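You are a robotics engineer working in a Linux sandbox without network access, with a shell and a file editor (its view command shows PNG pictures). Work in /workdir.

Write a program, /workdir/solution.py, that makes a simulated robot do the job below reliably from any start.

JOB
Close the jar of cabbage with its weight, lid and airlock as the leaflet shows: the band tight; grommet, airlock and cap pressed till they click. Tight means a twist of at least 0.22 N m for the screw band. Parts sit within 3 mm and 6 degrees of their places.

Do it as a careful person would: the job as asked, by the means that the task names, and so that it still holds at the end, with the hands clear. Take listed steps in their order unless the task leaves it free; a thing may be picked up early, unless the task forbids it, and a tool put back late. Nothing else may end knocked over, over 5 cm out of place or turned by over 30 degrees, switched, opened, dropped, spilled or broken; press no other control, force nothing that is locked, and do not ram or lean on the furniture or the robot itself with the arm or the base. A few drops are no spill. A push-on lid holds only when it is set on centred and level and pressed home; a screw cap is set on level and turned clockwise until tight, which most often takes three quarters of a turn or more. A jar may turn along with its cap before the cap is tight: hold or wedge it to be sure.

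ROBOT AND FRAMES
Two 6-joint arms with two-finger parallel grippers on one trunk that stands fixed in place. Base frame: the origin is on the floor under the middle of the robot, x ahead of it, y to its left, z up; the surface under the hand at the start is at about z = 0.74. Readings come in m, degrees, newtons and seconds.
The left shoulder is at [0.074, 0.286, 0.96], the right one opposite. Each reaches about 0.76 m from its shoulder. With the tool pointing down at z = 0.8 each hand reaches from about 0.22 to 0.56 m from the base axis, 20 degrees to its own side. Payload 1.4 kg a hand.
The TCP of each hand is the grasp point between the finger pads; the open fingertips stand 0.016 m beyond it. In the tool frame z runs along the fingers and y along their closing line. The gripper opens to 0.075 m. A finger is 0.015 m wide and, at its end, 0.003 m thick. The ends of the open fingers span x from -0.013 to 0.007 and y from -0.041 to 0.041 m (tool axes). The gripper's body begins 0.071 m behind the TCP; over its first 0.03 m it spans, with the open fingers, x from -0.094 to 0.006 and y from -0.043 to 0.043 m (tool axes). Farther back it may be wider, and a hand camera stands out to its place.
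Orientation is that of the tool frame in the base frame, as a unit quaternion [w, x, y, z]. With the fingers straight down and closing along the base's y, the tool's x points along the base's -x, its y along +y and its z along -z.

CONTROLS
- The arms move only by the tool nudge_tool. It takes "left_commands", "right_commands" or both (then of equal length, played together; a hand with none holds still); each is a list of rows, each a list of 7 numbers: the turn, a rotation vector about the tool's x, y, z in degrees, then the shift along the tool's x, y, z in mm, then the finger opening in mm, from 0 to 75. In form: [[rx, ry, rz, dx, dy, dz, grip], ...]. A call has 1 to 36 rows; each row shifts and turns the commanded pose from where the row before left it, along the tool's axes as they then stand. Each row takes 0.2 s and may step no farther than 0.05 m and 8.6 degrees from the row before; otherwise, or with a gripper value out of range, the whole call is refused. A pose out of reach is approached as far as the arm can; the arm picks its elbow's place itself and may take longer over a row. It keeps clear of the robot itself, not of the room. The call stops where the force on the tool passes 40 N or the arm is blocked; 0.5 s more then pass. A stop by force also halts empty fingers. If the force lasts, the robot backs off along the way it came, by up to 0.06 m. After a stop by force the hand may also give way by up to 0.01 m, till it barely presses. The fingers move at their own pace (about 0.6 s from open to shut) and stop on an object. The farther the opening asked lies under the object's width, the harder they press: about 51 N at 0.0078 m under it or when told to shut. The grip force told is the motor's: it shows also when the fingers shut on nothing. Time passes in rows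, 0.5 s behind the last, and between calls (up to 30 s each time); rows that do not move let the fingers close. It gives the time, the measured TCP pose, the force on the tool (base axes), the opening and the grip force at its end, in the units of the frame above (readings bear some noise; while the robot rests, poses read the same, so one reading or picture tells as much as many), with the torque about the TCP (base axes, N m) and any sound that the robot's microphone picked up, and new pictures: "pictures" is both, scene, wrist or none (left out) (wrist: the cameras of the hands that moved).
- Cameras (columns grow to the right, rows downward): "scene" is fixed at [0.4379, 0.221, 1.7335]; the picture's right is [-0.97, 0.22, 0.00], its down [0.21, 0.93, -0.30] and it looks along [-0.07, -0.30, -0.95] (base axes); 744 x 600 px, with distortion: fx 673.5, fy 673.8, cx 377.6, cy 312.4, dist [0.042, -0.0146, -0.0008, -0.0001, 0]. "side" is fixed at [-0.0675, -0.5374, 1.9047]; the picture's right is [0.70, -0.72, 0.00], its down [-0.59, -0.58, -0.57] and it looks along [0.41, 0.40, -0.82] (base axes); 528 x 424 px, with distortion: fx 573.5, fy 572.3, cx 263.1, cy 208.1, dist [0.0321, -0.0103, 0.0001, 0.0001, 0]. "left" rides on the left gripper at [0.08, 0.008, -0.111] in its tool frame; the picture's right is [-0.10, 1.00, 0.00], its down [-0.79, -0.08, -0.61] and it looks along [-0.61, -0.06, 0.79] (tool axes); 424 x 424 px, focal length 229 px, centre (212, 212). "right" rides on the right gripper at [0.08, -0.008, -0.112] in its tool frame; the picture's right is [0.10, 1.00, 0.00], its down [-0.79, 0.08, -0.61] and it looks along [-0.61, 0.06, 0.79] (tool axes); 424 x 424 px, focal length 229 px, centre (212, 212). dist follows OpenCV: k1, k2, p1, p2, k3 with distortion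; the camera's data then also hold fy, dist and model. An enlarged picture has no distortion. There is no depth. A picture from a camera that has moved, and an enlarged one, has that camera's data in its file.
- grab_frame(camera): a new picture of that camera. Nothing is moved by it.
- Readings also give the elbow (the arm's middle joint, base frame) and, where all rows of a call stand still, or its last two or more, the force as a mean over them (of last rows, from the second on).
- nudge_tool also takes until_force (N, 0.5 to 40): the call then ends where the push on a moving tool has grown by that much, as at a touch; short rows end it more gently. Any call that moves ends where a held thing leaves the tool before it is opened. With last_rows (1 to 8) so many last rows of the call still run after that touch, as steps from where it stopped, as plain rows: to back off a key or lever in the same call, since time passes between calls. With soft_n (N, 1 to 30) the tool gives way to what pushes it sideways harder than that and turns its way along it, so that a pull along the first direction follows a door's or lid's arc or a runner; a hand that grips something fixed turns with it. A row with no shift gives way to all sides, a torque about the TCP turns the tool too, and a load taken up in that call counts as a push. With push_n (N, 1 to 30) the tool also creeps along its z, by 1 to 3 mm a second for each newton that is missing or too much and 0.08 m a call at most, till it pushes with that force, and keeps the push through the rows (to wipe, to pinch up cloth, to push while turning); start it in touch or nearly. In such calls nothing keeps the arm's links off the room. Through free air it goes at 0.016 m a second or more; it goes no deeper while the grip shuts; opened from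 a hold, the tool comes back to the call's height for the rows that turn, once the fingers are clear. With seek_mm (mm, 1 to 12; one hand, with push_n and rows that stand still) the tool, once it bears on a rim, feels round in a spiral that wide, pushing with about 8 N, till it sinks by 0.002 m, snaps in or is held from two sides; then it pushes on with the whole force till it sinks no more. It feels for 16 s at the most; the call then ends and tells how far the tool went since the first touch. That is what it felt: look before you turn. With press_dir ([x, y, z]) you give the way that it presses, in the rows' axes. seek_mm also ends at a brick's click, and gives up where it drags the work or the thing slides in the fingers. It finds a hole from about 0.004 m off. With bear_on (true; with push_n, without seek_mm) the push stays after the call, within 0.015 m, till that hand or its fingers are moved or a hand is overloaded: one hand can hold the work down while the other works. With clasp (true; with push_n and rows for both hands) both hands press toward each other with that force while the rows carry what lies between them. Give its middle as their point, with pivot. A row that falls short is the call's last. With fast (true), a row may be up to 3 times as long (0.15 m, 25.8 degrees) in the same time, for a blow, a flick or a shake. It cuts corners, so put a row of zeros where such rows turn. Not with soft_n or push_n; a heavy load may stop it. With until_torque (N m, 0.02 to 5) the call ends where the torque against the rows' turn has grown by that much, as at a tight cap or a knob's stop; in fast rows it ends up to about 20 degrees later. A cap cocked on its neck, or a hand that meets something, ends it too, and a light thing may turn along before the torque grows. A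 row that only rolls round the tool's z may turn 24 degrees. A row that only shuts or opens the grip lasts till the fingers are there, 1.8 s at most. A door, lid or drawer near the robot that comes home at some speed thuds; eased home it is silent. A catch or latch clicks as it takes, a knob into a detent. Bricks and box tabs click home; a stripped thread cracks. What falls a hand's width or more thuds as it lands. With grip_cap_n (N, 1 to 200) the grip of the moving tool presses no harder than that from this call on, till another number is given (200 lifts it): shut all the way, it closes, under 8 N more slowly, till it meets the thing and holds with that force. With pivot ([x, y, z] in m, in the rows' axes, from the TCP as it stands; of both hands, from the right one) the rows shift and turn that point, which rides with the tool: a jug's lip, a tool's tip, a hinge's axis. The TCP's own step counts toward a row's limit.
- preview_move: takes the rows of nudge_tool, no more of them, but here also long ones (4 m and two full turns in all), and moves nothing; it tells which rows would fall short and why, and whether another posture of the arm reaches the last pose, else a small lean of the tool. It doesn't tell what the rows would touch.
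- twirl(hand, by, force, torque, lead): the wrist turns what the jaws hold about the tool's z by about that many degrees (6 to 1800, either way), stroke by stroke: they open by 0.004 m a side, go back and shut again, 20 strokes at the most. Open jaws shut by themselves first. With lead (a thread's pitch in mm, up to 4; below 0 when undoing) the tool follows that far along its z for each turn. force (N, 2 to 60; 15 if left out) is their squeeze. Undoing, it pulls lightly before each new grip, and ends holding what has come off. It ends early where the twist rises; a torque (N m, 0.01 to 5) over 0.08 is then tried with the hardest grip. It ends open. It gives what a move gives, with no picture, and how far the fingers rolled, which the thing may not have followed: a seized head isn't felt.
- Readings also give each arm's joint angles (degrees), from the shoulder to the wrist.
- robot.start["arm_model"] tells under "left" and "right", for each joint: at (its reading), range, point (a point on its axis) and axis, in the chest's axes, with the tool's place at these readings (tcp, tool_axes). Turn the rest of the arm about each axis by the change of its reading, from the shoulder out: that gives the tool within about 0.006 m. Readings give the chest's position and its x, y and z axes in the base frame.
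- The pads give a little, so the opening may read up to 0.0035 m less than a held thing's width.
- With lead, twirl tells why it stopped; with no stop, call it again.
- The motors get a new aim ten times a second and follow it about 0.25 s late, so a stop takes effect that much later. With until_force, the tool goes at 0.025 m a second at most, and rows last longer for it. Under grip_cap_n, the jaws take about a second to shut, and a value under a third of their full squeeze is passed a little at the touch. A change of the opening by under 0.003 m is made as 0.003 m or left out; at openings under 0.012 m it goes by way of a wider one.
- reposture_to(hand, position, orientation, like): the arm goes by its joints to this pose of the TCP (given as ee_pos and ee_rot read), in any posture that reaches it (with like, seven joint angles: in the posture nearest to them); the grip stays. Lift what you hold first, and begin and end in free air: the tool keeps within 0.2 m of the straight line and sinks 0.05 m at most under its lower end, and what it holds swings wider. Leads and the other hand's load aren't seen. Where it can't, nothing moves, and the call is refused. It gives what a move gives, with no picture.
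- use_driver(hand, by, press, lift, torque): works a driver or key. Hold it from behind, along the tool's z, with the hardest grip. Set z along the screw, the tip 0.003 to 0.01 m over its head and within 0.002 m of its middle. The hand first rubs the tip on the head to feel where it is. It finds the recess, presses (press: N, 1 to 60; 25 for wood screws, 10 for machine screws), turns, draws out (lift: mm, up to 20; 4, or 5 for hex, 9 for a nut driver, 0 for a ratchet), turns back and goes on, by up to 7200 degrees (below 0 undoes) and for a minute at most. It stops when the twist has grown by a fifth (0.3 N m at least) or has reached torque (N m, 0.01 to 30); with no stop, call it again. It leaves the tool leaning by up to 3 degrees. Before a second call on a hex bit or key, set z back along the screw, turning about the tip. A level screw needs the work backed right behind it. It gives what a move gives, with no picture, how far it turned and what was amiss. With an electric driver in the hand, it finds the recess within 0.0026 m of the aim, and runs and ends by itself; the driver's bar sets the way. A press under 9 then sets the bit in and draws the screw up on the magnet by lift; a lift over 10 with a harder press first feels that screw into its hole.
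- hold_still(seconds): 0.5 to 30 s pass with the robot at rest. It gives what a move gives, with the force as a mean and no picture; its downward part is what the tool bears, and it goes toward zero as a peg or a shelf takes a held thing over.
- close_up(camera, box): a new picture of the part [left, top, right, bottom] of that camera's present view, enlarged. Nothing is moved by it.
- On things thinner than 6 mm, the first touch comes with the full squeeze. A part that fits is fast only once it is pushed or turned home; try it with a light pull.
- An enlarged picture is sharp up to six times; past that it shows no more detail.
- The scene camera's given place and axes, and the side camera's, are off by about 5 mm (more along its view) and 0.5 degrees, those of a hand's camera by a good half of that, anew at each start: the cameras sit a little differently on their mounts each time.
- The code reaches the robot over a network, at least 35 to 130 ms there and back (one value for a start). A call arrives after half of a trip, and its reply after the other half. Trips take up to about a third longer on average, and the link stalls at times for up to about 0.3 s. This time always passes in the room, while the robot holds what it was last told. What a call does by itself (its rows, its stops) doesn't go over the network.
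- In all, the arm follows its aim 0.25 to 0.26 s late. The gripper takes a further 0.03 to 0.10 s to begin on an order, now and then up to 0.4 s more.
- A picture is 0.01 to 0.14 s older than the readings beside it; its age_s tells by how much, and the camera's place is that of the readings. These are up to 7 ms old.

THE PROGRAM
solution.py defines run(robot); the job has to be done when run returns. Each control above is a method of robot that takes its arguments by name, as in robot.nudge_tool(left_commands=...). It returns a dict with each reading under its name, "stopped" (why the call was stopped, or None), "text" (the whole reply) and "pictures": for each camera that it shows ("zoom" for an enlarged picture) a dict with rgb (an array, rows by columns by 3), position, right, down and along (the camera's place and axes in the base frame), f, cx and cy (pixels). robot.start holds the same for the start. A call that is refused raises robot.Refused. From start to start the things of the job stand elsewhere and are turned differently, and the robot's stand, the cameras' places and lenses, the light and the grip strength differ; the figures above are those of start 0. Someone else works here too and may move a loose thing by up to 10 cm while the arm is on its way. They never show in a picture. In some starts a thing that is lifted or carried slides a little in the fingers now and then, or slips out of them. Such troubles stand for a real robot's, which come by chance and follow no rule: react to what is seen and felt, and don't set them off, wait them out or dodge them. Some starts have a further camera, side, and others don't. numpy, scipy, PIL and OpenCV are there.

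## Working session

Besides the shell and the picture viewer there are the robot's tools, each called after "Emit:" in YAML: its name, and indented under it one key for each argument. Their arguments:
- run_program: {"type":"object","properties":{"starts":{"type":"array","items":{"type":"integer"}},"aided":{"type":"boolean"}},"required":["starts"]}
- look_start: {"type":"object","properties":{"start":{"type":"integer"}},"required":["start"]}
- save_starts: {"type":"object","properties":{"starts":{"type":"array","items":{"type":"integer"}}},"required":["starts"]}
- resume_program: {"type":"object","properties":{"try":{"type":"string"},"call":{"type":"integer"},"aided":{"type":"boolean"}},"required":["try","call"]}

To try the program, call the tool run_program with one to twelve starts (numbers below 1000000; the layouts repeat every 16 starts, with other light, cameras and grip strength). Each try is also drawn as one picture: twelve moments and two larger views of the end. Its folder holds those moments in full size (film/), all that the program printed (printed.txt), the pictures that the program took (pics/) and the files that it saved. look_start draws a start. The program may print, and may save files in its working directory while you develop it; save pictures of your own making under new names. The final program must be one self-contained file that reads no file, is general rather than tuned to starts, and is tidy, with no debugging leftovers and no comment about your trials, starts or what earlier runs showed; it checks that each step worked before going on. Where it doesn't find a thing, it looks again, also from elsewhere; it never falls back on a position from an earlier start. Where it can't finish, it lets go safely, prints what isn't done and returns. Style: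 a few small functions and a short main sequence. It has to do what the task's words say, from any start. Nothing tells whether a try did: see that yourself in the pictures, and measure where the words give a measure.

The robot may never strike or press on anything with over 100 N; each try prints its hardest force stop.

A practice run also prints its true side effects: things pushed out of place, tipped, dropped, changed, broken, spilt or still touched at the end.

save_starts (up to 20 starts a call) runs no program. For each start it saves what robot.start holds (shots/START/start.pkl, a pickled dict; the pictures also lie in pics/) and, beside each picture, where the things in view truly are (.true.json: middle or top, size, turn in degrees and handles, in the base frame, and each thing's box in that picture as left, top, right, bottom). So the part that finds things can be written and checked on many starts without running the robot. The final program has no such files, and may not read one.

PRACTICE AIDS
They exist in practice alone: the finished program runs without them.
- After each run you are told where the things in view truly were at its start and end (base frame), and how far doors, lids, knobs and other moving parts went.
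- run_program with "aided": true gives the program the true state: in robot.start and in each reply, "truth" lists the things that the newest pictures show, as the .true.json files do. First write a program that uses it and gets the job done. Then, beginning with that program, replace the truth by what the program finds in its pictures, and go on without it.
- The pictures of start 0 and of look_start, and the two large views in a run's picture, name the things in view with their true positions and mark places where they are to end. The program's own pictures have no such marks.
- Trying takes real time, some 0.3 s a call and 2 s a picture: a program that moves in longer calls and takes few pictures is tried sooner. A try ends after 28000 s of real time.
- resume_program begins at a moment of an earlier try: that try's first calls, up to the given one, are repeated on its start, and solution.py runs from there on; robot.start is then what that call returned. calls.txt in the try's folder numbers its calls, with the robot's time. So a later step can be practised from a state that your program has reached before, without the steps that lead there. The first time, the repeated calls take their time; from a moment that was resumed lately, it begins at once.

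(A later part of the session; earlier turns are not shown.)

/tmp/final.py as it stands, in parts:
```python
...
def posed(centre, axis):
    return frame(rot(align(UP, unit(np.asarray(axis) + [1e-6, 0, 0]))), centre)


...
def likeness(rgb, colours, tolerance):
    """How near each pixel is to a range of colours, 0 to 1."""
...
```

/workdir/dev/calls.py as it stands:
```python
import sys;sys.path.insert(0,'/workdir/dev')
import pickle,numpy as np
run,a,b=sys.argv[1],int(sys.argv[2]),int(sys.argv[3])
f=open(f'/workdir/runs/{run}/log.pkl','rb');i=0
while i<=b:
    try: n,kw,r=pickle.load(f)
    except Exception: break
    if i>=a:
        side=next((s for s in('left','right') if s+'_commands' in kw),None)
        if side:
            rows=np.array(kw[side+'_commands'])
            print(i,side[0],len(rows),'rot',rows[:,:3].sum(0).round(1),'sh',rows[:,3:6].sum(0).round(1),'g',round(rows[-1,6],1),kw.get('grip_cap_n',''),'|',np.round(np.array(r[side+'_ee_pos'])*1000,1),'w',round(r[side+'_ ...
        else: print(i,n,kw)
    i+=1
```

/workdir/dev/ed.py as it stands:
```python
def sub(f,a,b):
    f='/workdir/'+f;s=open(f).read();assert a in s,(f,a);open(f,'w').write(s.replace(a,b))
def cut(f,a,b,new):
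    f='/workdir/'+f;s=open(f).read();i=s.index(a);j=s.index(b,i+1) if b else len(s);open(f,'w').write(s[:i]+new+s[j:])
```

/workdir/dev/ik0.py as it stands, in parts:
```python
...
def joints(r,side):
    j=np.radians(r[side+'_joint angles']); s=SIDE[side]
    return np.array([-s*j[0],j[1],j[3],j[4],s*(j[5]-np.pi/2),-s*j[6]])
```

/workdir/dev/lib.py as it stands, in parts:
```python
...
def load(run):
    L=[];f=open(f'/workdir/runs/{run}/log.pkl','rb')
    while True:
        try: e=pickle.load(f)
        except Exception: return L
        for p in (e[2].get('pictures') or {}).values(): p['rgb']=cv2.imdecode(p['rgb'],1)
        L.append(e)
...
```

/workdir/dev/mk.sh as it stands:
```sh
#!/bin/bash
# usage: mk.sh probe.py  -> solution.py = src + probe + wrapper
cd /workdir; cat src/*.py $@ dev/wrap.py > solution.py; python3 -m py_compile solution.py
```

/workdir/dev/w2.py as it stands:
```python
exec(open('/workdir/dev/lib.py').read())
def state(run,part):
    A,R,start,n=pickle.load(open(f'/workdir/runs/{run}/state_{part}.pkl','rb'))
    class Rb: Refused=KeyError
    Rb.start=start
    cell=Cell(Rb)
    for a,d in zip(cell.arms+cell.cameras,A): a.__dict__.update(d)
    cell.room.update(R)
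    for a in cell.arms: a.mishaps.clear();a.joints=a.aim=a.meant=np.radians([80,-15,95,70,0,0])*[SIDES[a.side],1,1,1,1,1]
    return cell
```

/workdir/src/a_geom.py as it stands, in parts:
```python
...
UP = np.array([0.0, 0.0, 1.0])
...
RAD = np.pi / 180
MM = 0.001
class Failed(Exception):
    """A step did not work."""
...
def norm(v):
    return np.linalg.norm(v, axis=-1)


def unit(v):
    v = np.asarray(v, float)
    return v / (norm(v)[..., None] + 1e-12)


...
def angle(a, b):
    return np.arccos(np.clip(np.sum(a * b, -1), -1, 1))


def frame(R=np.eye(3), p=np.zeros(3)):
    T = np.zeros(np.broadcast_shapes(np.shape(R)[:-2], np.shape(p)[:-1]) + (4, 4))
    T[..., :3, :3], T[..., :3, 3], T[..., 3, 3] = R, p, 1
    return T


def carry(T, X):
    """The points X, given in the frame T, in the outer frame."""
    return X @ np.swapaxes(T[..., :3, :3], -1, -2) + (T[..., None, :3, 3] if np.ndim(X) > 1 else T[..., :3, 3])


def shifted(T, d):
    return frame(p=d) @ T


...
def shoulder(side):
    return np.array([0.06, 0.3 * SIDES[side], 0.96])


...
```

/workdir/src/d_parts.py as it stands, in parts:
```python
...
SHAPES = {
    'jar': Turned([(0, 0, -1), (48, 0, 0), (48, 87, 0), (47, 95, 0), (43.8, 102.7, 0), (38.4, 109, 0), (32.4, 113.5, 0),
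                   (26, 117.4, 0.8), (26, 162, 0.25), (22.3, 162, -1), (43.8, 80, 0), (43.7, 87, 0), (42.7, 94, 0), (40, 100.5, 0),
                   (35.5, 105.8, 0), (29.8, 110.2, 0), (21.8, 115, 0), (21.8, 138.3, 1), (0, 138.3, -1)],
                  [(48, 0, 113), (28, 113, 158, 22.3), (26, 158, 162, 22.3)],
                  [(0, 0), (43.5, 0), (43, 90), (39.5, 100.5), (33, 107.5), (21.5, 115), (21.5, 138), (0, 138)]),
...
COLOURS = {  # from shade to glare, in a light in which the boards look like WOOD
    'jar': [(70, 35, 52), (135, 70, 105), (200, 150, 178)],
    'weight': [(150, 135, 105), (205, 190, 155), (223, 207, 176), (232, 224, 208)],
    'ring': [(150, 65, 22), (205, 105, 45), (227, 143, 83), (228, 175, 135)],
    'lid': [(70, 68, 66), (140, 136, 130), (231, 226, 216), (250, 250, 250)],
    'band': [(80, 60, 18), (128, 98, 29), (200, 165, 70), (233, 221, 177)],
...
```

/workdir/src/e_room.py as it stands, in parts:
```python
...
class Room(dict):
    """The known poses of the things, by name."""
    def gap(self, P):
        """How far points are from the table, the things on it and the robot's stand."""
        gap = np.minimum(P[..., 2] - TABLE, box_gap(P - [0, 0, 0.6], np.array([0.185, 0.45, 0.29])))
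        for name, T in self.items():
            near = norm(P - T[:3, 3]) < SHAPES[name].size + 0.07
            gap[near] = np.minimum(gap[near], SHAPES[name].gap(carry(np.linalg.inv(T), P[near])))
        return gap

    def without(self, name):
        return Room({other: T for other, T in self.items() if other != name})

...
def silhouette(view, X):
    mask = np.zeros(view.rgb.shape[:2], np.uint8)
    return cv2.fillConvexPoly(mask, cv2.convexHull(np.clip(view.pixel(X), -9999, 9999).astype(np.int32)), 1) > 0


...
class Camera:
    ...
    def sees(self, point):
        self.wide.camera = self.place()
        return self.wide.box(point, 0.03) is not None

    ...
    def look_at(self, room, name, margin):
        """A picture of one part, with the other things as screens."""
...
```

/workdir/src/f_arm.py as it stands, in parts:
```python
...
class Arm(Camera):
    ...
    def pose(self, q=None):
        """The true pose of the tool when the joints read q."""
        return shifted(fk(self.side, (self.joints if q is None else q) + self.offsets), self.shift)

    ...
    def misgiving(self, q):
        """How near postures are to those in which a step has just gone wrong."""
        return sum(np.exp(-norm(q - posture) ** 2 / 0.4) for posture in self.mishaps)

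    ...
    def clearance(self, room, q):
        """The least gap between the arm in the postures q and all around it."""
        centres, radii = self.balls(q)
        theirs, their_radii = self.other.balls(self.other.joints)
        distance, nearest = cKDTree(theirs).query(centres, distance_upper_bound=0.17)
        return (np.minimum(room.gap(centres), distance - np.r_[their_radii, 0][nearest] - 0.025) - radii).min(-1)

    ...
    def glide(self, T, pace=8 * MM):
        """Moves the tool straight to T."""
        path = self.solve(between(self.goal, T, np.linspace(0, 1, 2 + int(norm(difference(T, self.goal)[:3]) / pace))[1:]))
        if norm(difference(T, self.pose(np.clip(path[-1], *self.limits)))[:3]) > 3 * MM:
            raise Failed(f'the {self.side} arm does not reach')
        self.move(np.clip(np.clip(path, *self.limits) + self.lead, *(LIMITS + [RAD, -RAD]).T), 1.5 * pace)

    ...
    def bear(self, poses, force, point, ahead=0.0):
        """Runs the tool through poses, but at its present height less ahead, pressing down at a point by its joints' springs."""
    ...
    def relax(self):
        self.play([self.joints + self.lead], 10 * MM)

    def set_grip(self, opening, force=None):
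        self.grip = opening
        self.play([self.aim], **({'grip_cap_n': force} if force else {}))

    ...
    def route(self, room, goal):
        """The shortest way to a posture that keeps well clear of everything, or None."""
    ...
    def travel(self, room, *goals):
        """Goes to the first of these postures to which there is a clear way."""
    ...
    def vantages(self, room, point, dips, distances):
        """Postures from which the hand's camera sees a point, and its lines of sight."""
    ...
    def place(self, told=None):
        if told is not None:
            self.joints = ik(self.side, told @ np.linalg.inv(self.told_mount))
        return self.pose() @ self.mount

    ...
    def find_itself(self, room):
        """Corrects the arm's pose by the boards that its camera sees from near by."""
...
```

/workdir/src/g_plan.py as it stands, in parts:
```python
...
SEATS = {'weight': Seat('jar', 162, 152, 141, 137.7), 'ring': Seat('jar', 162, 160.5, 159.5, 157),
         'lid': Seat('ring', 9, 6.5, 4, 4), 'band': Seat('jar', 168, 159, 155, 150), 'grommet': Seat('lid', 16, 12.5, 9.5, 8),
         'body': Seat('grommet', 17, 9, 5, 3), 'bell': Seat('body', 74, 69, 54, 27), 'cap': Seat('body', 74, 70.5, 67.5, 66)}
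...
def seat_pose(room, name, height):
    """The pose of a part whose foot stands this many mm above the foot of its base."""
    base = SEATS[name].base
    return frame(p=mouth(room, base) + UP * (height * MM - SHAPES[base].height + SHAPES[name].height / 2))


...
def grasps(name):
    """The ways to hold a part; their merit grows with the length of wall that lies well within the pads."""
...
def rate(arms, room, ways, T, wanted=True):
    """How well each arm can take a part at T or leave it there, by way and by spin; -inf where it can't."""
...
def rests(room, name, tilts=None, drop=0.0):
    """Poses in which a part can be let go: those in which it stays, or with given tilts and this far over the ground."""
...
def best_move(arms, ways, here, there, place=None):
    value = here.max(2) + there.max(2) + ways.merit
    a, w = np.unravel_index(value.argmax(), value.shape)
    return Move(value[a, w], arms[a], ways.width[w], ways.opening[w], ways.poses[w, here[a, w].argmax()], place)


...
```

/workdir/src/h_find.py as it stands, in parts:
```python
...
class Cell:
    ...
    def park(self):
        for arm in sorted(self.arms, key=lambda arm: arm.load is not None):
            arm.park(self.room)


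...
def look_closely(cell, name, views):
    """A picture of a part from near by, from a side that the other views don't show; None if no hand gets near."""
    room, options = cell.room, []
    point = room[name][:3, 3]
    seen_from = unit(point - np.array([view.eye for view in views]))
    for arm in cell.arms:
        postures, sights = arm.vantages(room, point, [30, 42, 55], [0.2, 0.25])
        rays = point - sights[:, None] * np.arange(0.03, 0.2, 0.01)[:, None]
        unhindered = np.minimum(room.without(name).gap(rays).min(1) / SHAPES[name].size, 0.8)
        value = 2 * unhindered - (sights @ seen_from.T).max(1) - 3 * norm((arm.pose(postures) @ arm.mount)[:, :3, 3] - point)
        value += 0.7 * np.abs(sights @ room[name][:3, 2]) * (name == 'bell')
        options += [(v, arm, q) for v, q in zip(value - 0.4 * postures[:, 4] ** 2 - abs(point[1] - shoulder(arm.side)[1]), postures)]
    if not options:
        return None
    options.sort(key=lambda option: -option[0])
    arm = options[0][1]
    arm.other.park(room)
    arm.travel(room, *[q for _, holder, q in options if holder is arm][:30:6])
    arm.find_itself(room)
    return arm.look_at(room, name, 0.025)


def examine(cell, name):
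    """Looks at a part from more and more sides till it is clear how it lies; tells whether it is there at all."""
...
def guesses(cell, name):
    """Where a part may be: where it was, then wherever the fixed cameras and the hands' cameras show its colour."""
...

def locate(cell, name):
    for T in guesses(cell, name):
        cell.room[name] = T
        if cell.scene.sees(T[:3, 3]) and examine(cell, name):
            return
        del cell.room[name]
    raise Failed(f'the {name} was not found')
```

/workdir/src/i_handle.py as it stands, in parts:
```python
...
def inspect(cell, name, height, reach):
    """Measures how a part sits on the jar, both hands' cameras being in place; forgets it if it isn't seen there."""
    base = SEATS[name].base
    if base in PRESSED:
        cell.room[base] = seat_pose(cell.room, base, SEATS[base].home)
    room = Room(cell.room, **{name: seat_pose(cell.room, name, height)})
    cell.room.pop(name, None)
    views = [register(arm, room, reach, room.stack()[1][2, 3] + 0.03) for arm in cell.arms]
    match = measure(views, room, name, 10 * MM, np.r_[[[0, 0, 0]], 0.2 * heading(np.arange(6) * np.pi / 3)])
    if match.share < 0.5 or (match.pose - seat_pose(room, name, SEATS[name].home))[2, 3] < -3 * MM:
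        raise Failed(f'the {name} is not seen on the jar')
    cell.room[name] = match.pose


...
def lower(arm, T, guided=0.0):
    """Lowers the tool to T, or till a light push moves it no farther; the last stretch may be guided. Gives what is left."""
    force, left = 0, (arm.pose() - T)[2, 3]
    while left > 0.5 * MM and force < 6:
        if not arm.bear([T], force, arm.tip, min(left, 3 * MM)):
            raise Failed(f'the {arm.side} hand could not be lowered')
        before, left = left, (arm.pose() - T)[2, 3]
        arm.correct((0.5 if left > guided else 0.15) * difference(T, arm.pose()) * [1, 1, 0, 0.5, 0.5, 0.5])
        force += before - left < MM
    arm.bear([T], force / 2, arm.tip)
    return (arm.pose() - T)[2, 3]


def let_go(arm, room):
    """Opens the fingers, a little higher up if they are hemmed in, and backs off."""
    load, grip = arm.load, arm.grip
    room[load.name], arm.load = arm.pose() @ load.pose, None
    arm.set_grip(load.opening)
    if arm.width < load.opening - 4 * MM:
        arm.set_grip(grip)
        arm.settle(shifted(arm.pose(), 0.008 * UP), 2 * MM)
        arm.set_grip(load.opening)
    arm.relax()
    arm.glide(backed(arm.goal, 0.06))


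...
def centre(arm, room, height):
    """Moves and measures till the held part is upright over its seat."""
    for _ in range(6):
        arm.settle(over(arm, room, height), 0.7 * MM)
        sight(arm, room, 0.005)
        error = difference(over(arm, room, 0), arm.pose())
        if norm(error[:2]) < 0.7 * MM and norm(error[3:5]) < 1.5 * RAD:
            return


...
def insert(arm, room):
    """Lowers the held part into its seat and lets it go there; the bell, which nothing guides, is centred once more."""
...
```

```bash
cd /workdir; grep -n "recognise grommet" runs/065_start176/out.txt | head -8; cat > /tmp/d1.py <<'EOF'
exec(open('/workdir/dev/w2.py').read())
cell=state('065_start176','grommet');room=cell.room
for k,T in room.items(): print(k,T[:3,3]*1000,T[:3,2])
import glob,json
def recs(p):
    with open(p,'rb') as f:
        while True:
            try: yield pickle.load(f)
            except EOFError: return
for i,(nm,kw,e) in enumerate(recs('/workdir/runs/065_start176/log.pkl')):
    if i==817:
        for t in e['truth']: print(t['name'],t['centre'],t.get('tilt'))
        break
name='grommet';room[name]=frame(p=np.array([0.51,-0.27,0.7585]))
point=room[name][:3,3];seen_from=unit(point-np.array([cell.scene.place()[:3,3]]));options=[]
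for arm in cell.arms:
        postures, sights = arm.vantages(room, point, [30, 42, 55], [0.2, 0.25])
        rays = point - sights[:, None] * np.arange(0.03, 0.2, 0.01)[:, None]
        unhindered = np.minimum(room.without(name).gap(rays).min(1) / SHAPES[name].size, 0.8)
        value = 2 * unhindered - (sights @ seen_from.T).max(1) - 3 * norm((arm.pose(postures) @ arm.mount)[:, :3, 3] - point)
        options += [(v, arm, q) for v, q in zip(value - 0.4 * postures[:, 4] ** 2 - abs(point[1] - shoulder(arm.side)[1]), postures)]
options.sort(key=lambda o:-o[0]);print(len(options))
for v,arm,q in options[:30:2]: print(round(v,2),arm.side,q/RAD,round(float(arm.clearance(room,q[None])[0]),3),arm.route(room,q) is not None)
print(cell.arms[1].clearance(room,cell.arms[1].joints[None]),cell.arms[1].offsets/RAD,cell.arms[1].shift)
EOF
python3 /tmp/d1.py
```

```text
32:  [36] recognise grommet 1 sh 0.34 ev 0.1 riv -0.1 t113 [ 0.23 -0.04]
33:  [37] recognise grommet 1 sh 0.33 ev 0.1 riv -0.2 t90 [ 0.16 -0.  ]
34:  [38] recognise grommet 1 sh 0.32 ev 0.1 riv -0.1 t90 [ 0.19 -0.01]
35:  [39] recognise grommet 1 sh 0.37 ev 0.2 riv 0.1 t90 [ 0.23 -0.07]
36:  [40] recognise grommet 1 sh 0.33 ev 0.0 riv 0.0 t113 [ 0.23 -0.13]
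257:  [814] recognise grommet 2 sh 0.31 ev -0.8 riv -0.8 t114 [ 0.23 -0.07]
258:  [818] recognise grommet 1 sh 0.38 ev 0.3 riv 0.2 t63 [0.64 0.08]
259:  [819] recognise grommet 1 sh 0.87 ev 2.3 riv 1.2 t0 [ 0.51 -0.27]
lid board [443.97 128.12 749.  ] [0. 0. 1.]
airlock board [ 426.18 -266.01  749.  ] [-0.  0.  1.]
leaflet [ 331.25 -459.42  872.48] [-0. -0.  1.]
jar [411.86 -62.15 820.66] [0. 0. 1.]
cap [ 631.97 -131.74  761.08] [-0.9   0.05  0.43]
bell [ 507.05 -326.21  754.77] [0. 0. 1.]
body [ 454.89 -163.13  757.1 ] [-0.99 -0.16  0.  ]
grommet [232.4  -74.36 750.46] [-0.32 -0.95  0.  ]
weight [412.63 -62.64 888.73] [0.02 0.01 1.  ]
ring [411.6  -61.93 901.4 ] [0.   0.01 1.  ]
lid [411.61 -61.98 908.97] [0.   0.01 1.  ]
band [411.94 -62.13 900.26] [0.01 0.01 1.  ]
fermenting jar [0.415, -0.057, 0.821] 0
clay weight [0.415, -0.057, 0.888] 0
sealing ring [0.415, -0.056, 0.901] 0
pierced lid [0.414, -0.057, 0.909] 0
float bell [0.511, -0.32, 0.756] 0
screw band [0.415, -0.057, 0.9] 0
rubber grommet [0.512, -0.262, 0.748] 0
airlock body [0.459, -0.158, 0.757] 90
airlock cap [0.352, -0.287, 0.758] 47
7
0.21 right [ 12.16  51.74  64.9   65.75 -25.91  98.94] 0.023 False
0.13 right [  5.52  50.88  64.41  65.12 -12.88  91.97] 0.023 False
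0.06 right [ 16.63  51.62  57.43  75.52 -25.76 103.91] 0.021 True
-0.04 right [  8.7   52.15  52.69  78.6  -12.79 105.49] 0.025 False
[0.22] [-0.38  0.77  0.07 -2.36 -0.07 -6.96] [-0.01  0.    0.01]
```

```bash
cd /workdir; python3 - <<'EOF'
import glob,re,numpy as np
R=[]
for f in sorted(glob.glob('runs/056_start*/bear.txt')+glob.glob('runs/062_start*/bear.txt')+glob.glob('runs/065_start*/bear.txt')):
    for l in open(f):
        if ' lower ' in l:
            v=np.array(re.search(r'\[(.*?)\]',l).group(1).split(),float);R.append((np.hypot(*v[:2]),f[5:17],l.strip()[:130]))
a=np.array([r[0] for r in R]);print(len(a),np.percentile(a,[50,90,99,99.7,100]))
for r in R:
    if r[0]>4: print(r[1],r[2])
EOF
grep -n "took bell" runs/065_start178/out.txt
```

```text
3461 [ 0.89442719  2.11896201  3.49974929  4.13038104 10.4       ]
056_start149 189 lower 3 True [-2.5  3.3  4.7  0.9  0.5 -0.1] [-1.0, 2.0, -1.0] [-0.02, 0.01, 0.03] 6.1
056_start154 765 lower 1 True [-4.  -1.3 13.4 -0.7  0.6  0.3] [0.3, -0.2, 0.2] [-0.03, -0.01, 0.0] 33.5
062_start163 568 lower 3 True [-3.5 -2.1  5.9 -0.6  1.1  0.1] [-0.1, 0.0, 1.9] [0.01, 0.06, -0.02] 19.4
062_start163 1298 lower 2 True [-5.1  0.8 10.5  0.2  1.2  0. ] [-1.5, -0.1, 0.0] [0.0, 0.0, 0.02] 0.0
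062_start169 166 lower 1 True [-1.8  3.7  4.4  0.9  0.4  0. ] [-0.1, 0.7, -0.1] [0.01, 0.03, 0.01] 6.1
065_start171 899 lower 1 True [-1.4  3.8  3.8  0.8  0.4  0.2] [-1.3, 2.3, 1.8] [-0.07, 0.0, 0.0] 7.7
065_start173 1019 lower 2 True [-4.4  0.5 17.7  0.   1.2  0.3] [-1.4, -0.9, 0.5] [0.01, 0.01, 0.01] 0.0
065_start174 167 lower 2 True [-3.3  2.5 20.7  1.   1.2 -0. ] [-0.6, 1.6, -0.2] [0.04, 0.02, 0.01] 12.9
065_start178 1113 lower 5 True [ 6.3  2.2 10.7  0.4 -0.7 -0.1] [2.0, 0.3, 3.5] [-0.01, -0.01, -0.01] 20.5
065_start178 1114 lower 5 True [ 7.3  3.8  8.4  0.4 -1.1  0. ] [1.5, 0.0, 2.5] [0.03, -0.01, -0.01] 20.5
065_start178 1115 lower 5 True [ 9.   3.7  6.5  0.5 -1.3 -0.1] [4.3, 1.7, 4.1] [-0.01, 0.03, -0.01] 20.5
065_start178 1116 lower 5 True [ 8.3  3.1  2.2  0.4 -1.1  0. ] [2.3, 1.0, 1.5] [0.06, -0.06, 0.03] 20.8
065_start178 1117 lower 5 True [ 9.6  4.   2.   0.5 -1.4 -0.1] [3.5, 1.4, 3.2] [0.0, 0.0, 0.04] 20.8
065_start178 1118 lower 3.0 True [ 7.6  3.6  2.5  0.4 -1.   0. ] [3.6, 1.8, 1.4] [-0.03, -0.01, 0.01] 20.8
307:  [989] took bell width 20.5 13.2
326:  [1039] took bell width 21.3 8.2
333:  [1087] took bell width 20.5 13.5
406:  [1261] took bell width 21.0 10.2
```

```bash
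cd /workdir; cat src/g_plan.py; cat dev/w4.py; cat dev/flipr.py; cat dev/drop.py
```

```text
# ---------------------------------------------------------------- choosing a grasp

# walls that the pads can meet (mm): from which height to which, how far off the axis their middle is, how wide they are,
# and how much is to be said against them
Wall = namedtuple('Wall', 'low high offset width drawback', defaults=[0])
WALLS = {'weight': [Wall(12, 21, 0, 14), Wall(1, 10, 0, 42)],
         'ring': [Wall(5, 9, 22.5, 7), Wall(5, 9, -22.5, 7), Wall(0, 8, 22, 5, 2), Wall(0, 8, -22, 5, 2)],
         'lid': [Wall(7, 16, 0, 25), Wall(5, 7, 0, 52)], 'band': [Wall(0, 20, 0, 60)],
         'grommet': [Wall(8, 17, 0, 21), Wall(2, 8, 0, 14)], 'body': [Wall(20, 74, 0, 34), Wall(2, 13, 0, 9)],
         'bell': [Wall(0, 31, 0, 22)], 'cap': [Wall(0, 12, 0, 41)]}
# tilts at which parts are set down, if not just upright; on its edge, a part is steadiest leaning a little to its closed end
STEADY = {'band': [0, 94], 'grommet': [0, 90], 'body': [90], 'bell': [0, 90], 'cap': [0, 94]}
SQUEEZE = {'weight': 25, 'ring': 15, 'lid': 25, 'band': 25, 'grommet': 15, 'body': 15, 'bell': 10, 'cap': 15}  # N

# what a part sits on, and the heights of its foot above that one's foot (mm):
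# at the first touch, from which on it may be let go, at which it is let go, and when home
Seat = namedtuple('Seat', 'base touch entered release home')
SEATS = {'weight': Seat('jar', 162, 152, 141, 137.7), 'ring': Seat('jar', 162, 160.5, 159.5, 157),
         'lid': Seat('ring', 9, 6.5, 4, 4), 'band': Seat('jar', 168, 159, 155, 150), 'grommet': Seat('lid', 16, 12.5, 9.5, 8),
         'body': Seat('grommet', 17, 9, 5, 3), 'bell': Seat('body', 74, 69, 54, 27), 'cap': Seat('body', 74, 70.5, 67.5, 66)}

Grasps = namedtuple('Grasps', 'poses width opening merit')  # tool poses in a part's frame, by way of holding and by spin
Move = namedtuple('Move', 'value arm width opening pick place')  # place: where the part goes, None for its seat
FAIR = 1.0  # a move of this value is worth no rest on the way


def mouth(room, name):
    return carry(room[name], UP * SHAPES[name].height / 2)


def seat_pose(room, name, height):
    """The pose of a part whose foot stands this many mm above the foot of its base."""
    base = SEATS[name].base
    return frame(p=mouth(room, base) + UP * (height * MM - SHAPES[base].height + SHAPES[name].height / 2))


def backed(T, distance):
    return shifted(T, -distance * T[..., :3, 2])


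def spun(G):
    """Tool poses in a part's frame, spun about its axis."""
    return frame(rot(np.outer(np.arange(0, 360, 12) * RAD, UP))) @ G[..., None, :, :]


@cache
def grasps(name):
    """The ways to hold a part; their merit grows with the length of wall that lies well within the pads."""
    shape, ways = SHAPES[name], []
    for wall in WALLS[name]:
        opening = min(wall.width + (10 if wall.width < 15 else 14), 75) * MM
        line = np.arange(wall.low + 0.25, wall.high, 0.5)[:, None] * UP * MM - UP * shape.height / 2
        hands = [(d, hand_balls(opening)) for d in (0, 0.01, 0.02)] + [(0.05, hand_balls(0))]
        for lean, height, depth in product(np.arange(-144, 145, 6) * RAD, np.linspace(0.1, 0.9, 3 + len(line) // 40), (2, 4, 7, 12)):
            R = leaning(0.0, lean)
            G = frame(R, line[int(height * len(line))] + R @ [-np.clip(6 * np.tan(lean), -2, 3), wall.offset, depth - 16] * MM)
            x, _, z = carry(np.linalg.inv(G), line).T / MM
            cover = 0.5 * np.clip(np.min([7.5 - x, 0.55 * (16 - z), 0.7 * (x - Fingers.section(z)[0]) + 1.5], 0), 0, 4).sum()
            if cover > 2.5 and all((shape.gap(carry(backed(G, d), hand[:, :3])) - hand[:, 3]).min() > MM for d, hand in hands):
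                awkward = np.interp(abs(lean / RAD - 15), [0, 45, 150], [0, 0.7, 1.2]) + wall.drawback
                ways.append((G, wall.width * MM, opening, 0.5 * np.log(min(cover, 60) / 20) - awkward))
    G, width, opening, merit = map(np.array, zip(*ways))
    return Grasps(spun(G), width, opening, merit - merit.max())


def rate(arms, room, ways, T, wanted=True):
    """How well each arm can take a part at T or leave it there, by way and by spin; -inf where it can't."""
    poses, values = T @ ways.poses, np.full((len(arms), *ways.poses.shape[:2]), -np.inf)
    for width, opening in set(zip(ways.width, ways.opening)):
        wide, shut = hand_balls(opening), hand_balls(width)
        lowest = (poses[..., 2, :] @ np.c_[wide[:, :3], np.ones(len(wide))].T - wide[:, 3]).min(-1)
        tried = np.nonzero(((ways.width == width) & wanted)[:, None] & (lowest > TABLE) & (poses[..., 2, 2] < 0.2))
        tool = poses[tried]
        stops = np.array([tool, backed(tool, 0.025), backed(tool, 0.06), shifted(tool, 0.04 * UP)])
        postures = np.array([arm.solve(stops) for arm in arms])
        free = np.array([arm.leeway(q).min(0) for arm, q in zip(arms, postures)])
        gap = np.where(free.max(0) > 2 * RAD, 3 * MM, 0)
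        for stop, hand in zip([*stops, tool, tool], [wide[::5], wide[::2], wide[::2], shut[::2], shut[:40], wide]):
            alive = gap > 0.5 * MM
            gap[alive] = np.minimum(gap[alive], (room.gap(carry(stop[alive], hand[:, :3])) - hand[:, 3]).min(-1))
        for arm, q, spare in zip(arms, postures, free):
            alive = (gap > 0.5 * MM) & (spare > 2 * RAD)
            spare[alive] = np.minimum(spare[alive], 4 * arm.elbow_room(room, q[0, alive]))
        strain = [0.5 * q[:, 4] ** 2 + 0.15 * q[:, 5] ** 2 + arm.misgiving(q) for arm, q in zip(arms, postures[:, 0])]
        values[:, tried[0], tried[1]] = np.where((gap > 0.5 * MM) & (free > 2 * RAD),
                                                 0.3 * gap / MM + 3 * np.minimum(free, 0.15) - strain, -np.inf)
    return values


def rate_seat(arms, room, ways, name):
    """As rate, for the grasps with which the hand's camera has a good view of the seat."""
    lean = np.arctan2(-ways.poses[:, 0, 2, 0], -ways.poses[:, 0, 2, 2]) / RAD
    values = rate(arms, room, ways, seat_pose(room, name, SEATS[name].release), lean > -14)
    return values - np.interp(lean, [-12, 0, 64, 100], [0.5, 0, 0, 0.7])[:, None]


def free_spots(room):
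    """Places with room around them: the best on the table to either side, and the best on the lid board."""
    P = np.array([(x, y, 0) for x in np.arange(0.32, 0.53, 0.02) for y in np.arange(-0.4, 0.41, 0.02)])
    P[:, 2] = room.level(P)
    P = P[(room.level(P[:, None] + 0.04 * heading(np.arange(8) * np.pi / 4)) == P[:, 2:]).all(1)]
    free = np.min([SHAPES[name].gap(carry(np.linalg.inv(T), P + 0.02 * UP)) * (0.6 if name in ('jar', 'leaflet') else 1)
                   for name, T in room.items() if name != 'lid board'], 0)
    score = np.minimum(free, 0.08) - 0.15 * np.abs(P[:, 0] - 0.39) - 0.08 * np.abs(np.abs(P[:, 1]) - 0.15)
    raised, left = P[:, 2] > TABLE, P[:, 1] > room['jar'][1, 3]
    zones = [zone & (free > 0.03) for zone in (raised, ~raised & left, ~raised & ~left)]
    return [P[zone][score[zone].argmax()] for zone in zones if zone.any()]


def rests(room, name, tilts=None, drop=0.0):
    """Poses in which a part can be let go: those in which it stays, or with given tilts and this far over the ground."""
    tilts = tilts or STEADY.get(name, [0])
    axes = [np.sin(tilt * RAD) * heading(az) + np.cos(tilt * RAD) * UP for tilt in tilts
            for az in np.arange(8 if tilt else 1) * np.pi / 4]
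    poses = [posed(spot, axis) for spot in free_spots(room) for axis in axes]
    return [shifted(T, UP * (drop + T[2, 3] - carry(T, SHAPES[name].hull)[:, 2].min())) for T in poses]


def best_move(arms, ways, here, there, place=None):
    value = here.max(2) + there.max(2) + ways.merit
    a, w = np.unravel_index(value.argmax(), value.shape)
    return Move(value[a, w], arms[a], ways.width[w], ways.opening[w], ways.poses[w, here[a, w].argmax()], place)


def plan(arms, room, name):
    """The first move of the best way to take a part to its seat, with up to two rests on the way; None if there is none.

    A flat part that lies upside down is let go steeply tilted, so that it tips over."""
    ways, others = grasps(name), room.without(name)
    here, seat = rate(arms, others, ways, room[name]), rate_seat(arms, others, ways, name)
    move = best_move(arms, ways, here, seat)
    if move.value < FAIR and here.max() > -np.inf:
        places = rests(others, name)
        tables = [rate(arms, others, ways, T) for T in places]
        worth = [best_move(arms, ways, table, seat).value for table in tables]
        for table, T, value in zip(tables, places, worth):
            onward = max(min(best_move(arms, ways, table, further).value, v) for further, v in zip(tables, worth))
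            first = best_move(arms, ways, here, table, T)
            value = min(first.value + 0.5, max(value, onward - 0.7)) + 0.1 * first.value - 0.7 - norm((T - room[name])[:2, 3])
            move = max(move, first._replace(value=value), key=lambda m: m.value)
    for tilt, drop in ((45, 0.002), (60, 0.015), (70, 0.03), (70, 0.05)):
        if move.value == -np.inf and room[name][2, 2] < np.cos(tilt * RAD):
            moves = [best_move(arms, ways, here, rate(arms, others, ways, T), T) for T in rests(others, name, [tilt], drop)]
            move = max([move, *moves], key=lambda m: m.value)
    return move if move.value > -np.inf else None


exec(open('/workdir/dev/w2.py').read())
rng=np.random.default_rng(int(sys.argv[1]));_rate=rate;memo={}
def rate(arms,room,ways,T,wanted=True):
    k=T.round(5).tobytes()
    if k not in memo: memo[k]=_rate(arms,room,ways,T,wanted)
    return memo[k]
def sample(room,name,tilt):
    others=room.without(name)
    while 1:
        p=np.array([rng.uniform(.26,.6),rng.uniform(-.42,.42),0]);T=posed(p,np.sin(tilt*RAD)*heading(rng.uniform(0,7))+np.cos(tilt*RAD)*UP)
        P=carry(T,SHAPES[name].hull);lv=others.level(P)
        if np.ptp(lv)>0: continue
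        T=shifted(T,UP*(lv[0]-P[:,2].min()))
        if others.gap(carry(T,SHAPES[name].hull)+2*MM*UP).min()>0: return T
def settle_(name,T):
    t=angle(T[:3,2],UP)/RAD
    if 1<t<80: T=posed(T[:3,3],UP)
    elif 80<t<100: T=posed(T[:3,3],unit(T[:3,2]*[1,1,0]))
    P=carry(T,SHAPES[name].hull);return shifted(T,UP*(cell.room.level(T[None,:3,3])[0]-P[:,2].min()))
out=[]
for run in sys.argv[2].split(','):
  for name in sys.argv[3].split(','):
    cell=state(run,name);room,arms=cell.room,cell.arms;memo.clear();t0=time.time();res={}
    for tilt in RESTS[name]:
        if (name,tilt)==('body',0): continue
        s=''
        for k in range(int(sys.argv[4])):
            T0=room[name]=sample(room,name,tilt)
            for n in range(5):
                m=plan(arms,room,name)
                if m is None or m.place is None: break
                room[name]=settle_(name,m.place)
            c='L' if m is not None and m.place is not None else str(n) if m is not None else 'x' if n==0 and rate(arms,None,None,room[name]).max()==-np.inf else 'N' if n==0 else 'S'
            s+=c;out.append((run,name,tilt,T0,c))
        res[tilt]=s
    print(run[-3:],name,res,round(time.time()-t0),flush=True)
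pickle.dump(out,open(f'/workdir/dev/mc{sys.argv[1]}.pkl','wb'))

_inst=install
def install(cell,name):
    if name!='ring': return
    room=cell.room;cell.part=name
    try:
        look_for(cell,name);ways,others=grasps(name),room.without(name);here=rate(cell.arms,others,ways,room[name])
        for tilt,drop in ((150,.06),(140,.06),(130,.06),(120,.07)):
            m=max([best_move(cell.arms,ways,here,rate(cell.arms,others,ways,T),T) for T in rests(others,name,[tilt],drop)],key=lambda m:m.value)
            print('FLIP',name,tilt,m.value)
            if m.value>-np.inf:
                take(room,name,m);set_down(m.arm,room,[m.place]);break
    except Failed as e: cell.pause(e)
    print('FLIPPED')
    _inst(cell,name)
    if name=='band': raise Failed('end')


DROPPED=set();_tr0=Arm.travel
def _travel(s,room,*goals):
    if s.load and s.load.name not in DROPPED:
        name=s.load.name;DROPPED.add(name);rng=np.random.default_rng(int(abs(s.joints.sum())*1e6))
        if rng.random()<(.3 if name in('weight','lid','band') else .65):
            way=next(filter(None,(s.route(room,g) for g in goals)),None)
            if way is not None:
                way=[s.joints,*way]
                pts=np.concatenate([np.linspace(a,b,2+int(norm((s.pose(a)-s.pose(b))[:3,3])/.02))[1:] for a,b in zip(way,way[1:])])
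                s.lead=np.zeros(6);s.move(pts[:max(1,int(len(pts)*rng.uniform(.2,.95)))]);s.set_grip(min(s.load.opening+.005,.075))
                raise Failed(f'DROP at {np.round(s.tip-room["jar"][:3,3]*[1,1,0]-TABLE*UP,3)}')
    _tr0(s,room,*goals)
Arm.travel=_travel
```

```bash
cd /workdir; python3 - <<'EOF'
import sys;sys.path.insert(0,'dev')
from ed import *
sub('src/i_handle.py',"""    room[load.name], arm.load = arm.pose() @ load.pose, None
    arm.set_grip(load.opening)""","""    arm.relax()
    room[load.name], arm.load = arm.pose() @ load.pose, None
    arm.set_grip(load.opening)""")
sub('src/i_handle.py',"""0.005)
    arm.relax()
    let_go(arm, room)""","""0.005)
    let_go(arm, room)""")
sub('src/i_handle.py',"""    if match.share < 0.5 or (match.pose - seat_pose(room, name, SEATS[name].home))[2, 3] < -3 * MM:
""","""    pixels = np.concatenate([view.rgb[silhouette(view, carry(match.pose, SHAPES[name].hull))] for view in views])
    sunk = (seat_pose(room, name, SEATS[name].home) - match.pose)[2, 3] > 3 * MM
    if match.share < 0.5 or sunk or likeness(pixels, COLOURS[name][:3], 0.06).mean() < 0.13:
""")
sub('src/i_handle.py',"""    while left > 0.5 * MM and force < 6:
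""","""    while left > 0.5 * MM and force < 6 and norm((arm.pose() - T)[:2, 3]) < 5.5 * MM:
""")
sub('src/i_handle.py',"""Lowers the tool to T, or till a light push moves it no farther; the last stretch may be guided. Gives what is left.""",
"""Lowers the tool to T, or till it is held up or pushed aside; the last stretch may be guided. Gives what is left.""")
sub('src/i_handle.py',"""        if norm(error[:2]) < 0.7 * MM and norm(error[3:5]) < 1.5 * RAD:
            return
""","""        if norm(error[3:5]) > 12 * RAD:
            arm.glide(shifted(arm.goal, 0.04 * UP))
            raise Failed(f'the {arm.load.name} has turned in the fingers')
        if norm(error[:2]) < 0.7 * MM and norm(error[3:5]) < 1.5 * RAD:
            return
""")
sub('src/h_find.py',"""point, [30, 42, 55], [0.2, 0.25])""","""point, [30, 42, 55, 66], [0.2, 0.25, 0.3])""")
sub('src/h_find.py',"""        value += 0.7 * np.abs(sights @ room[name][:3, 2]) * (name == 'bell')
""","""        value += 0.7 * np.abs(sights @ room[name][:3, 2]) * (name == 'bell') - 0.5 * arm.misgiving(postures)
""")
sub('src/h_find.py',"""    if not options:
        return None
    options.sort(key=lambda option: -option[0])
    arm = options[0][1]
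    arm.other.park(room)
    arm.travel(room, *[q for _, holder, q in options if holder is arm][:30:6])
    arm.find_itself(room)
    return arm.look_at(room, name, 0.025)
""","""    for _, arm, q in sorted(options, key=lambda option: -option[0])[::1 + len(options) // 16]:
        arm.other.park(room)
        if arm.route(room, q):
            arm.travel(room, q)
            arm.find_itself(room)
            return arm.look_at(room, name, 0.025)
""")
sub('src/h_find.py',"""def locate(cell, name):
    for T in guesses(cell, name):
        cell.room[name] = T
        if cell.scene.sees(T[:3, 3]) and examine(cell, name):
            return
        del cell.room[name]
""","""def locate(cell, name):
    before = Room(cell.room)
    for T in guesses(cell, name):
        cell.room[name] = T
        if cell.scene.sees(T[:3, 3]) and examine(cell, name):
            return
        del cell.room[name]
    cell.room.update(before)
""")
EOF
cat > /tmp/d2.py <<'EOF'
exec(open('/workdir/dev/w2.py').read())
for run in ('065_start174','065_start173','062_start160','062_start165'):
    cell=state(run,'ring');room,arms=cell.room,cell.arms;name='ring'
    ways,others=grasps(name),room.without(name)
    T=posed(room[name][:3,3],-UP);here=rate(arms,others,ways,T)
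    for tilt,drop in ((70,.002),(75,.002),(80,.002),(85,.002),(60,.015),(70,.015),(80,.015),(70,.03),(70,.05)):
        m=max([best_move(arms,ways,here,rate(arms,others,ways,S),S) for S in rests(others,name,[tilt],drop)],key=lambda m:m.value)
        print(run,tilt,drop,round(m.value,2),m.width,round(np.arctan2(-m.pick[2,0],-m.pick[2,2])/RAD),round(angle((m.place@m.pick)[:3,2],-UP)/RAD) if m.value>-np.inf else '',flush=True)
EOF
OMP_NUM_THREADS=1 python3 /tmp/d2.py
```

```text
065_start174 70 0.002 -inf 0.007 -144 
065_start174 75 0.002 -inf 0.007 -144 
065_start174 80 0.002 -1.15 0.005 -126 69
065_start174 85 0.002 -1.13 0.005 -126 65
065_start174 60 0.015 -inf 0.007 -144 
065_start174 70 0.015 -inf 0.007 -144 
065_start174 80 0.015 -1.13 0.005 -126 69
065_start174 70 0.03 -1.27 0.005 -126 76
065_start174 70 0.05 -1.16 0.005 -126 76
065_start173 70 0.002 -inf 0.007 -144 
065_start173 75 0.002 -inf 0.007 -144 
065_start173 80 0.002 -1.38 0.005 -126 86
065_start173 85 0.002 -1.3 0.005 -126 83
065_start173 60 0.015 -inf 0.007 -144 
065_start173 70 0.015 -inf 0.007 -144 
065_start173 80 0.015 -1.28 0.005 -126 140
065_start173 70 0.03 -1.53 0.005 -126 92
065_start173 70 0.05 -1.44 0.005 -126 147
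062_start160 70 0.002 -inf 0.007 -144 
062_start160 75 0.002 -inf 0.007 -144 
062_start160 80 0.002 -1.67 0.005 -126 153
062_start160 85 0.002 -1.24 0.005 -126 65
062_start160 60 0.015 -inf 0.007 -144 
062_start160 70 0.015 -3.16 0.005 -126 164
062_start160 80 0.015 -1.16 0.005 -126 69
062_start160 70 0.03 -1.79 0.005 -126 162
062_start160 70 0.05 -1.37 0.005 -126 76
062_start165 70 0.002 -inf 0.007 -144 
062_start165 75 0.002 -inf 0.007 -144 
062_start165 80 0.002 -1.61 0.005 -126 140
062_start165 85 0.002 0.16 0.007 -132 133
062_start165 60 0.015 -inf 0.007 -144 
062_start165 70 0.015 -inf 0.007 -144 
062_start165 80 0.015 0.01 0.007 -132 137
062_start165 70 0.03 -1.63 0.005 -126 92
062_start165 70 0.05 0.18 0.007 -132 95
```

```bash
cd /workdir; sed -i 's/((45, 0.002), (60, 0.015), (70, 0.03), (70, 0.05))/((45, 0.002), (60, 0.015), (80, 0.002), (70, 0.03), (70, 0.05))/' src/g_plan.py; cat dev/parked.py; grep -n -A28 "===== ring" runs/065_start174/out.txt | cut -c1-150; ls runs | tail -3
```

```text
_inst=install
_ci0=Cell.__init__
def _c0(s,robot): _ci0(s,robot)
def install(cell,name):
    if not globals().get('DONE'):
        globals()['DONE']=1
        for a in cell.arms:
            a.note(SPY._r.start);rest=np.radians([80,-15,95,70,0,0])*[SIDES[a.side],1,1,1,1,1]
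            a.aim=a.meant=rest if np.abs(a.joints-rest).max()<3*RAD else a.joints;a.lead=np.zeros(6);a.load=None
        cell.room.pop(name,None)
    _inst(cell,name)
65:===== ring 177 cpu 59
66-  [181] jar 0.58 [ 0.21 -0.1 ] [0.488, -0.047, 0.821] -85.0 0
67-  [186] recognise ring 2 sh 0.85 ev 5.1 riv 1.4 t0 [0.5 0.2]
68-  [186] located ring [ 17.1 243.8  19.1] t0 TRUE [ 17. 243.  18.] t0
69-  [186] plan left lean 30 w 7.0 [ 1.35 22.72 16.14] value 1.52 None
70-  [189] aim ring 0.87 [ 17.1 243.1  18.5] t0 TRUE [ 17. 243.  18.] t0
71-  [199] took ring width 6.8 26.4
72-  [201]  thud
73-ring: DROP at [0.01 0.04 0.19]
74-  [206] jar 0.58 [ 0.02 -0.  ] [0.488, -0.047, 0.821] -85.0 0
75-  [211] register left 0.39 [-3.4  4.2  2.2] elbow 109
76-  [212] register right 0.43 [ 1.   1.9 -3.2] elbow 128
77-  [212]   measure ring [0.51, 0.48] moved [-0.4 -0.9 -8.3  2.6  0.7] at [ -0.4  -0.9 148.2] t3 TRUE [ 36. 230.  18.] t180
78-ring: the ring is not seen on the jar
79-  [219] recognise ring 1 sh 0.57 ev 1.5 riv 1.3 t0 [0.52 0.19]
80-  [220] recognise ring 1 sh 0.34 ev 0.3 riv 0.1 t180 [0.52 0.19]
81-  [221] recognise ring 1 sh 0.44 ev 0.3 riv -0.1 t97 [ 0.39 -0.23]
82-  [226] recognise ring 2 sh 0.61 ev 3.0 riv 2.0 t180 [0.52 0.19]
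83-  [229] recognise ring 3 sh 0.64 ev 4.6 riv 2.3 t180 [0.52 0.19]
84-  [229] located ring [ 36.7 230.5  18.5] t180 TRUE [ 36. 230.  18.] t180
85-  [229] plan left lean -126 w 5.0 [ -8.47  21.04 -11.47] value -1.42 (array([0.44, 0.2 , 0.81]), array([ 0.  , -0.94,  0.34]))
86-  [232] aim ring 0.76 [ 36.5 231.   18. ] t180 TRUE [ 36. 230.  18.] t180
87-  [243] took ring width 1.9 12.1
88-  [251] lowered, left -1.2 [ 0.1  0.6 -1.2  0.3 -0.1  0.1]
89-  [257] jar 0.58 [-0.01 -0.  ] [0.488, -0.047, 0.821] -85.0 0
90-  [262] recognise ring 2 sh 0.22 ev -1.0 riv -1.1 t35 [0.4 0.2]
91-  [265] recognise ring 1 sh 0.67 ev 1.8 riv 1.0 t0 [0.4 0.2]
92-  [266] recognise ring 1 sh 0.38 ev 0.1 riv -0.1 t94 [0.35 0.19]
93-  [270] recognise ring 2 sh 0.60 ev 2.8 riv 2.4 t180 [0.4 0.2]
065_start176
065_start177
065_start178
```

```bash
cd /workdir; echo "065_start174 ring ring" > dev/resume.txt; dev/mk.sh dev/parked.py
```

```text
(no output)
```

Emit:
resume_program:
  try: "065_start174"
  call: 206
  aided: true

```text
start 174: the program ran to its end; ended at 654 s after 128 calls; force stops 0; side effects: none; picture: runs/066_start174/film.png
truly, at the start (base frame, m): fermenting jar middle [0.488, -0.047, 0.821], turned -85.0 degrees; clay weight middle [0.55, 0.105, 0.761], turned -115.0 degrees; sealing ring middle [0.505, 0.195, 0.762], turned -137.0 degrees; pierced lid middle [0.394, 0.086, 0.766], turned -108.0 degrees; float bell middle [0.368, -0.197, 0.751], turned 103.0 degrees; screw band middle [0.343, 0.243, 0.762], turned 32.0 degrees; rubber grommet middle [0.577, -0.244, 0.748], turned -64.0 degrees; airlock body middle [0.506, -0.244, 0.781], turned -91.0 degrees; airlock cap middle [0.443, -0.265, 0.764], turned -147.0 degrees; airlock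 board middle [0.47, -0.208, 0.749], turned -91.0 degrees; lid board middle [0.445, 0.177, 0.749], turned -72.0 degrees
truly, at the end (base frame, m): fermenting jar middle [0.488, -0.047, 0.821], turned -85.0 degrees; clay weight middle [0.488, -0.049, 0.888], turned -55.0 degrees; sealing ring middle [0.487, -0.047, 0.901], turned 69.0 degrees; pierced lid middle [0.394, 0.086, 0.766], turned -108.0 degrees; float bell middle [0.368, -0.197, 0.751], turned 103.0 degrees; screw band middle [0.342, 0.243, 0.762], turned 32.0 degrees; rubber grommet middle [0.577, -0.244, 0.748], turned -64.0 degrees; airlock body middle [0.506, -0.244, 0.781], turned -91.0 degrees; airlock cap middle [0.443, -0.265, 0.764], turned -147.0 degrees
```

```bash
cd /workdir; grep -E "plan|located|ring:|STOP|thud|INSPECT|lowered" runs/066_start174/out.txt | cut -c1-160; grep -n "===== bell\|===== ring\|DROP\|bell:" runs/065_start178/out.txt runs/065_start173/out.txt | head -20; python3 dev/calls.py 065_start178 1078 1090 | cut -c1-140
```

```text
ring: the ring is not seen on the jar
  [201] located ring [ 36.8 230.5  18.5] t180 TRUE [ 36. 230.  18.] t180
  [201] plan left lean -126 w 5.0 [ -8.47  21.04 -11.47] value -1.32 (array([0.44, 0.2 , 0.79]), array([ 0.  , -0.98,  0.17]))
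  [219] lowered, left 0.1 [ 0.9  1.   0.1  0.2 -0.2 -0. ]
  [237] located ring [-54.5 268.9  19.2] t0 TRUE [-55. 268.  18.] t0
  [237] plan left lean 30 w 7.0 [10.47 20.2  16.14] value 1.31 None
  [296] lowered, left -0.4 [-0.9  0.5 -0.4  0.1  0.3  0.1]
  [302] INSPECT ring [  0.2 157.1   0.1] TRUE [ -1.   0. 156.] t0
runs/065_start178/out.txt:34:weight: DROP at [0.02 0.05 0.2 ]
runs/065_start178/out.txt:62:===== ring 154 cpu 67
runs/065_start178/out.txt:70:ring: DROP at [0.04 0.18 0.14]
runs/065_start178/out.txt:179:grommet: DROP at [-0.07 -0.08  0.17]
runs/065_start178/out.txt:243:body: DROP at [ 0.05 -0.27  0.04]
runs/065_start178/out.txt:299:===== bell 957 cpu 277
runs/065_start178/out.txt:308:bell: DROP at [-0.05 -0.12  0.08]
runs/065_start178/out.txt:315:bell: no hand gets at the bell
runs/065_start178/out.txt:320:bell: the bell is not seen on the jar
runs/065_start178/out.txt:360:bell: the bell is not seen in the fingers
runs/065_start178/out.txt:368:bell: the jar is not seen where it was
runs/065_start178/out.txt:376:bell: the jar was not found
runs/065_start178/out.txt:384:bell: the jar was not found
runs/065_start178/out.txt:409:bell: the jar is not seen where it was
runs/065_start178/out.txt:417:bell: the jar was not found
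runs/065_start178/out.txt:425:bell: the jar was not found
runs/065_start178/out.txt:433:bell: the jar was not found
runs/065_start178/out.txt:441:bell: the jar was not found
runs/065_start178/out.txt:449:bell: the jar was not found
runs/065_start178/out.txt:457:bell: the jar was not found
1078 r 1 rot [ 0.3 -0.4 -0.1] sh [-0.2  1.1  1.7] g 36.0  | [ 438.6 -405.3  776.1] w 36.2 0.0 [-1.0, 0.5, 0.9]  
1079 r 1 rot [-0.2  0.7  0.1] sh [5.4 1.4 1. ] g 36.0  | [ 434.8 -404.1  773.5] w 36.2 0.1 [0.3, 0.2, 0.4]  
1080 r 1 rot [ 0.  0. -0.] sh [-0.3 -0.1  3. ] g 36.0  | [ 434.2 -403.1  771.2] w 36.2 0.0 [0.2, -0.4, 0.7]  
1081 r 1 rot [0.2 0.  0.1] sh [-0.6 -1.   0.7] g 36.0  | [ 433.4 -403.8  769.4] w 36.2 0.1 [-1.3, -0.2, 1.3]  
1082 r 1 rot [ 0.3 -0.1 -0.1] sh [-2.1 -0.3 -0.7] g 36.0  | [ 436.  -404.1  770.7] w 36.2 0.0 [-1.5, -0.5, 0.0]  
1083 r 1 rot [-0.2  0.1  0.1] sh [ 0.8 -0.  -0.3] g 36.0  | [ 436.  -404.   770.8] w 36.2 0.0 [-0.8, 0.3, 0.2]  
1084 r 1 rot [-0.2  0.1  0.1] sh [ 0.9 -0.1 -0.2] g 36.0  | [ 435.9 -404.   770.7] w 36.2 0.2 [-0.6, -0.2, 0.3]  
1085 r 1 rot [ 0. -0.  0.] sh [0. 0. 0.] g 17.0 10 | [ 435.9 -404.1  770.7] w 20.5 13.9 [-0.9, -0.4, 0.7]  
1086 r 2 rot [ 0. -0.  0.] sh [0. 0. 0.] g 17.0  | [ 435.9 -404.1  770.7] w 20.5 13.8 [-0.5, 0.0, 1.1]  
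1087 r 6 rot [-0.  0.  0.] sh [-12.6   0.5 -38.4] g 17.0  | [ 428.8 -402.9  802.9] w 20.5 13.5 [-1.0, -0.6, -1.3]  
1088 r 19 rot [ -6.4  -0.4 -23.2] sh [-164.   275.4 -183.5] g 17.0  | [ 442.7 -118.6 1034.9] w 20.5 13.4 [-3.8, -0.8, -3.6]  
1089 close_up {'camera': 'right', 'box': [80, 0, 353, 247]}
1090 l 36 rot [ 95.1 -13.4 115.1] sh [-216.  -635.6  219.8] g 75.0  | [ 383.4   47.3 1088.5] w 75.0 0.1 [-0.5, 0.8, -1.4]  
```

```bash
cd /workdir; rm -f dev/resume.txt; cp -r src bak/src_067; cat dev/final.py; python3 dev/final.py; wc -l solution.py; python3 -m pyflakes solution.py 2>&1 | head; grep -n "open(\|pickle\|truth\|print(" solution.py; head -40 solution.py; awk 'length>140' solution.py | wc -l
```

```text
import glob,re,py_compile
t=''.join(open(f).read() for f in sorted(glob.glob('/workdir/src/*.py')))
t=re.sub(r'\n{4,}','\n\n\n',t).rstrip()+'\n'
open('/workdir/solution.py','w').write(t)
py_compile.compile('/workdir/solution.py',doraise=True)
print(len(t.splitlines()))
1956
1956 solution.py
python3.13: No module named pyflakes
825:        """The least and the greatest readings at which the joints are within their range, as read and in truth."""
1216:        print(f'{self.part}: {mishap}')
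1943:            print(mishap)
1953:        print('the jar is closed')
1955:        print(f'{reason}; not done: {", ".join(left)}')
"""Closes a jar of cabbage with its weight, lid and airlock, in the leaflet's order."""
from collections import namedtuple
from contextlib import suppress
from copy import copy
from functools import cache
from itertools import islice, product

import cv2
import numpy as np
from scipy.optimize import least_squares
from scipy.spatial import cKDTree
from scipy.spatial.transform import Rotation

UP = np.array([0.0, 0.0, 1.0])
TABLE = 0.74
RAD = np.pi / 180
MM = 0.001


class Failed(Exception):
    """A step did not work."""


# ---------------------------------------------------------------- geometry

def norm(v):
    return np.linalg.norm(v, axis=-1)


def unit(v):
    v = np.asarray(v, float)
    return v / (norm(v)[..., None] + 1e-12)


def rot(v):
    v = np.array(v, float)
    return Rotation.from_rotvec(v.reshape(-1, 3)).as_matrix().reshape(v.shape + (3,))


def rotvec(R):
0
```

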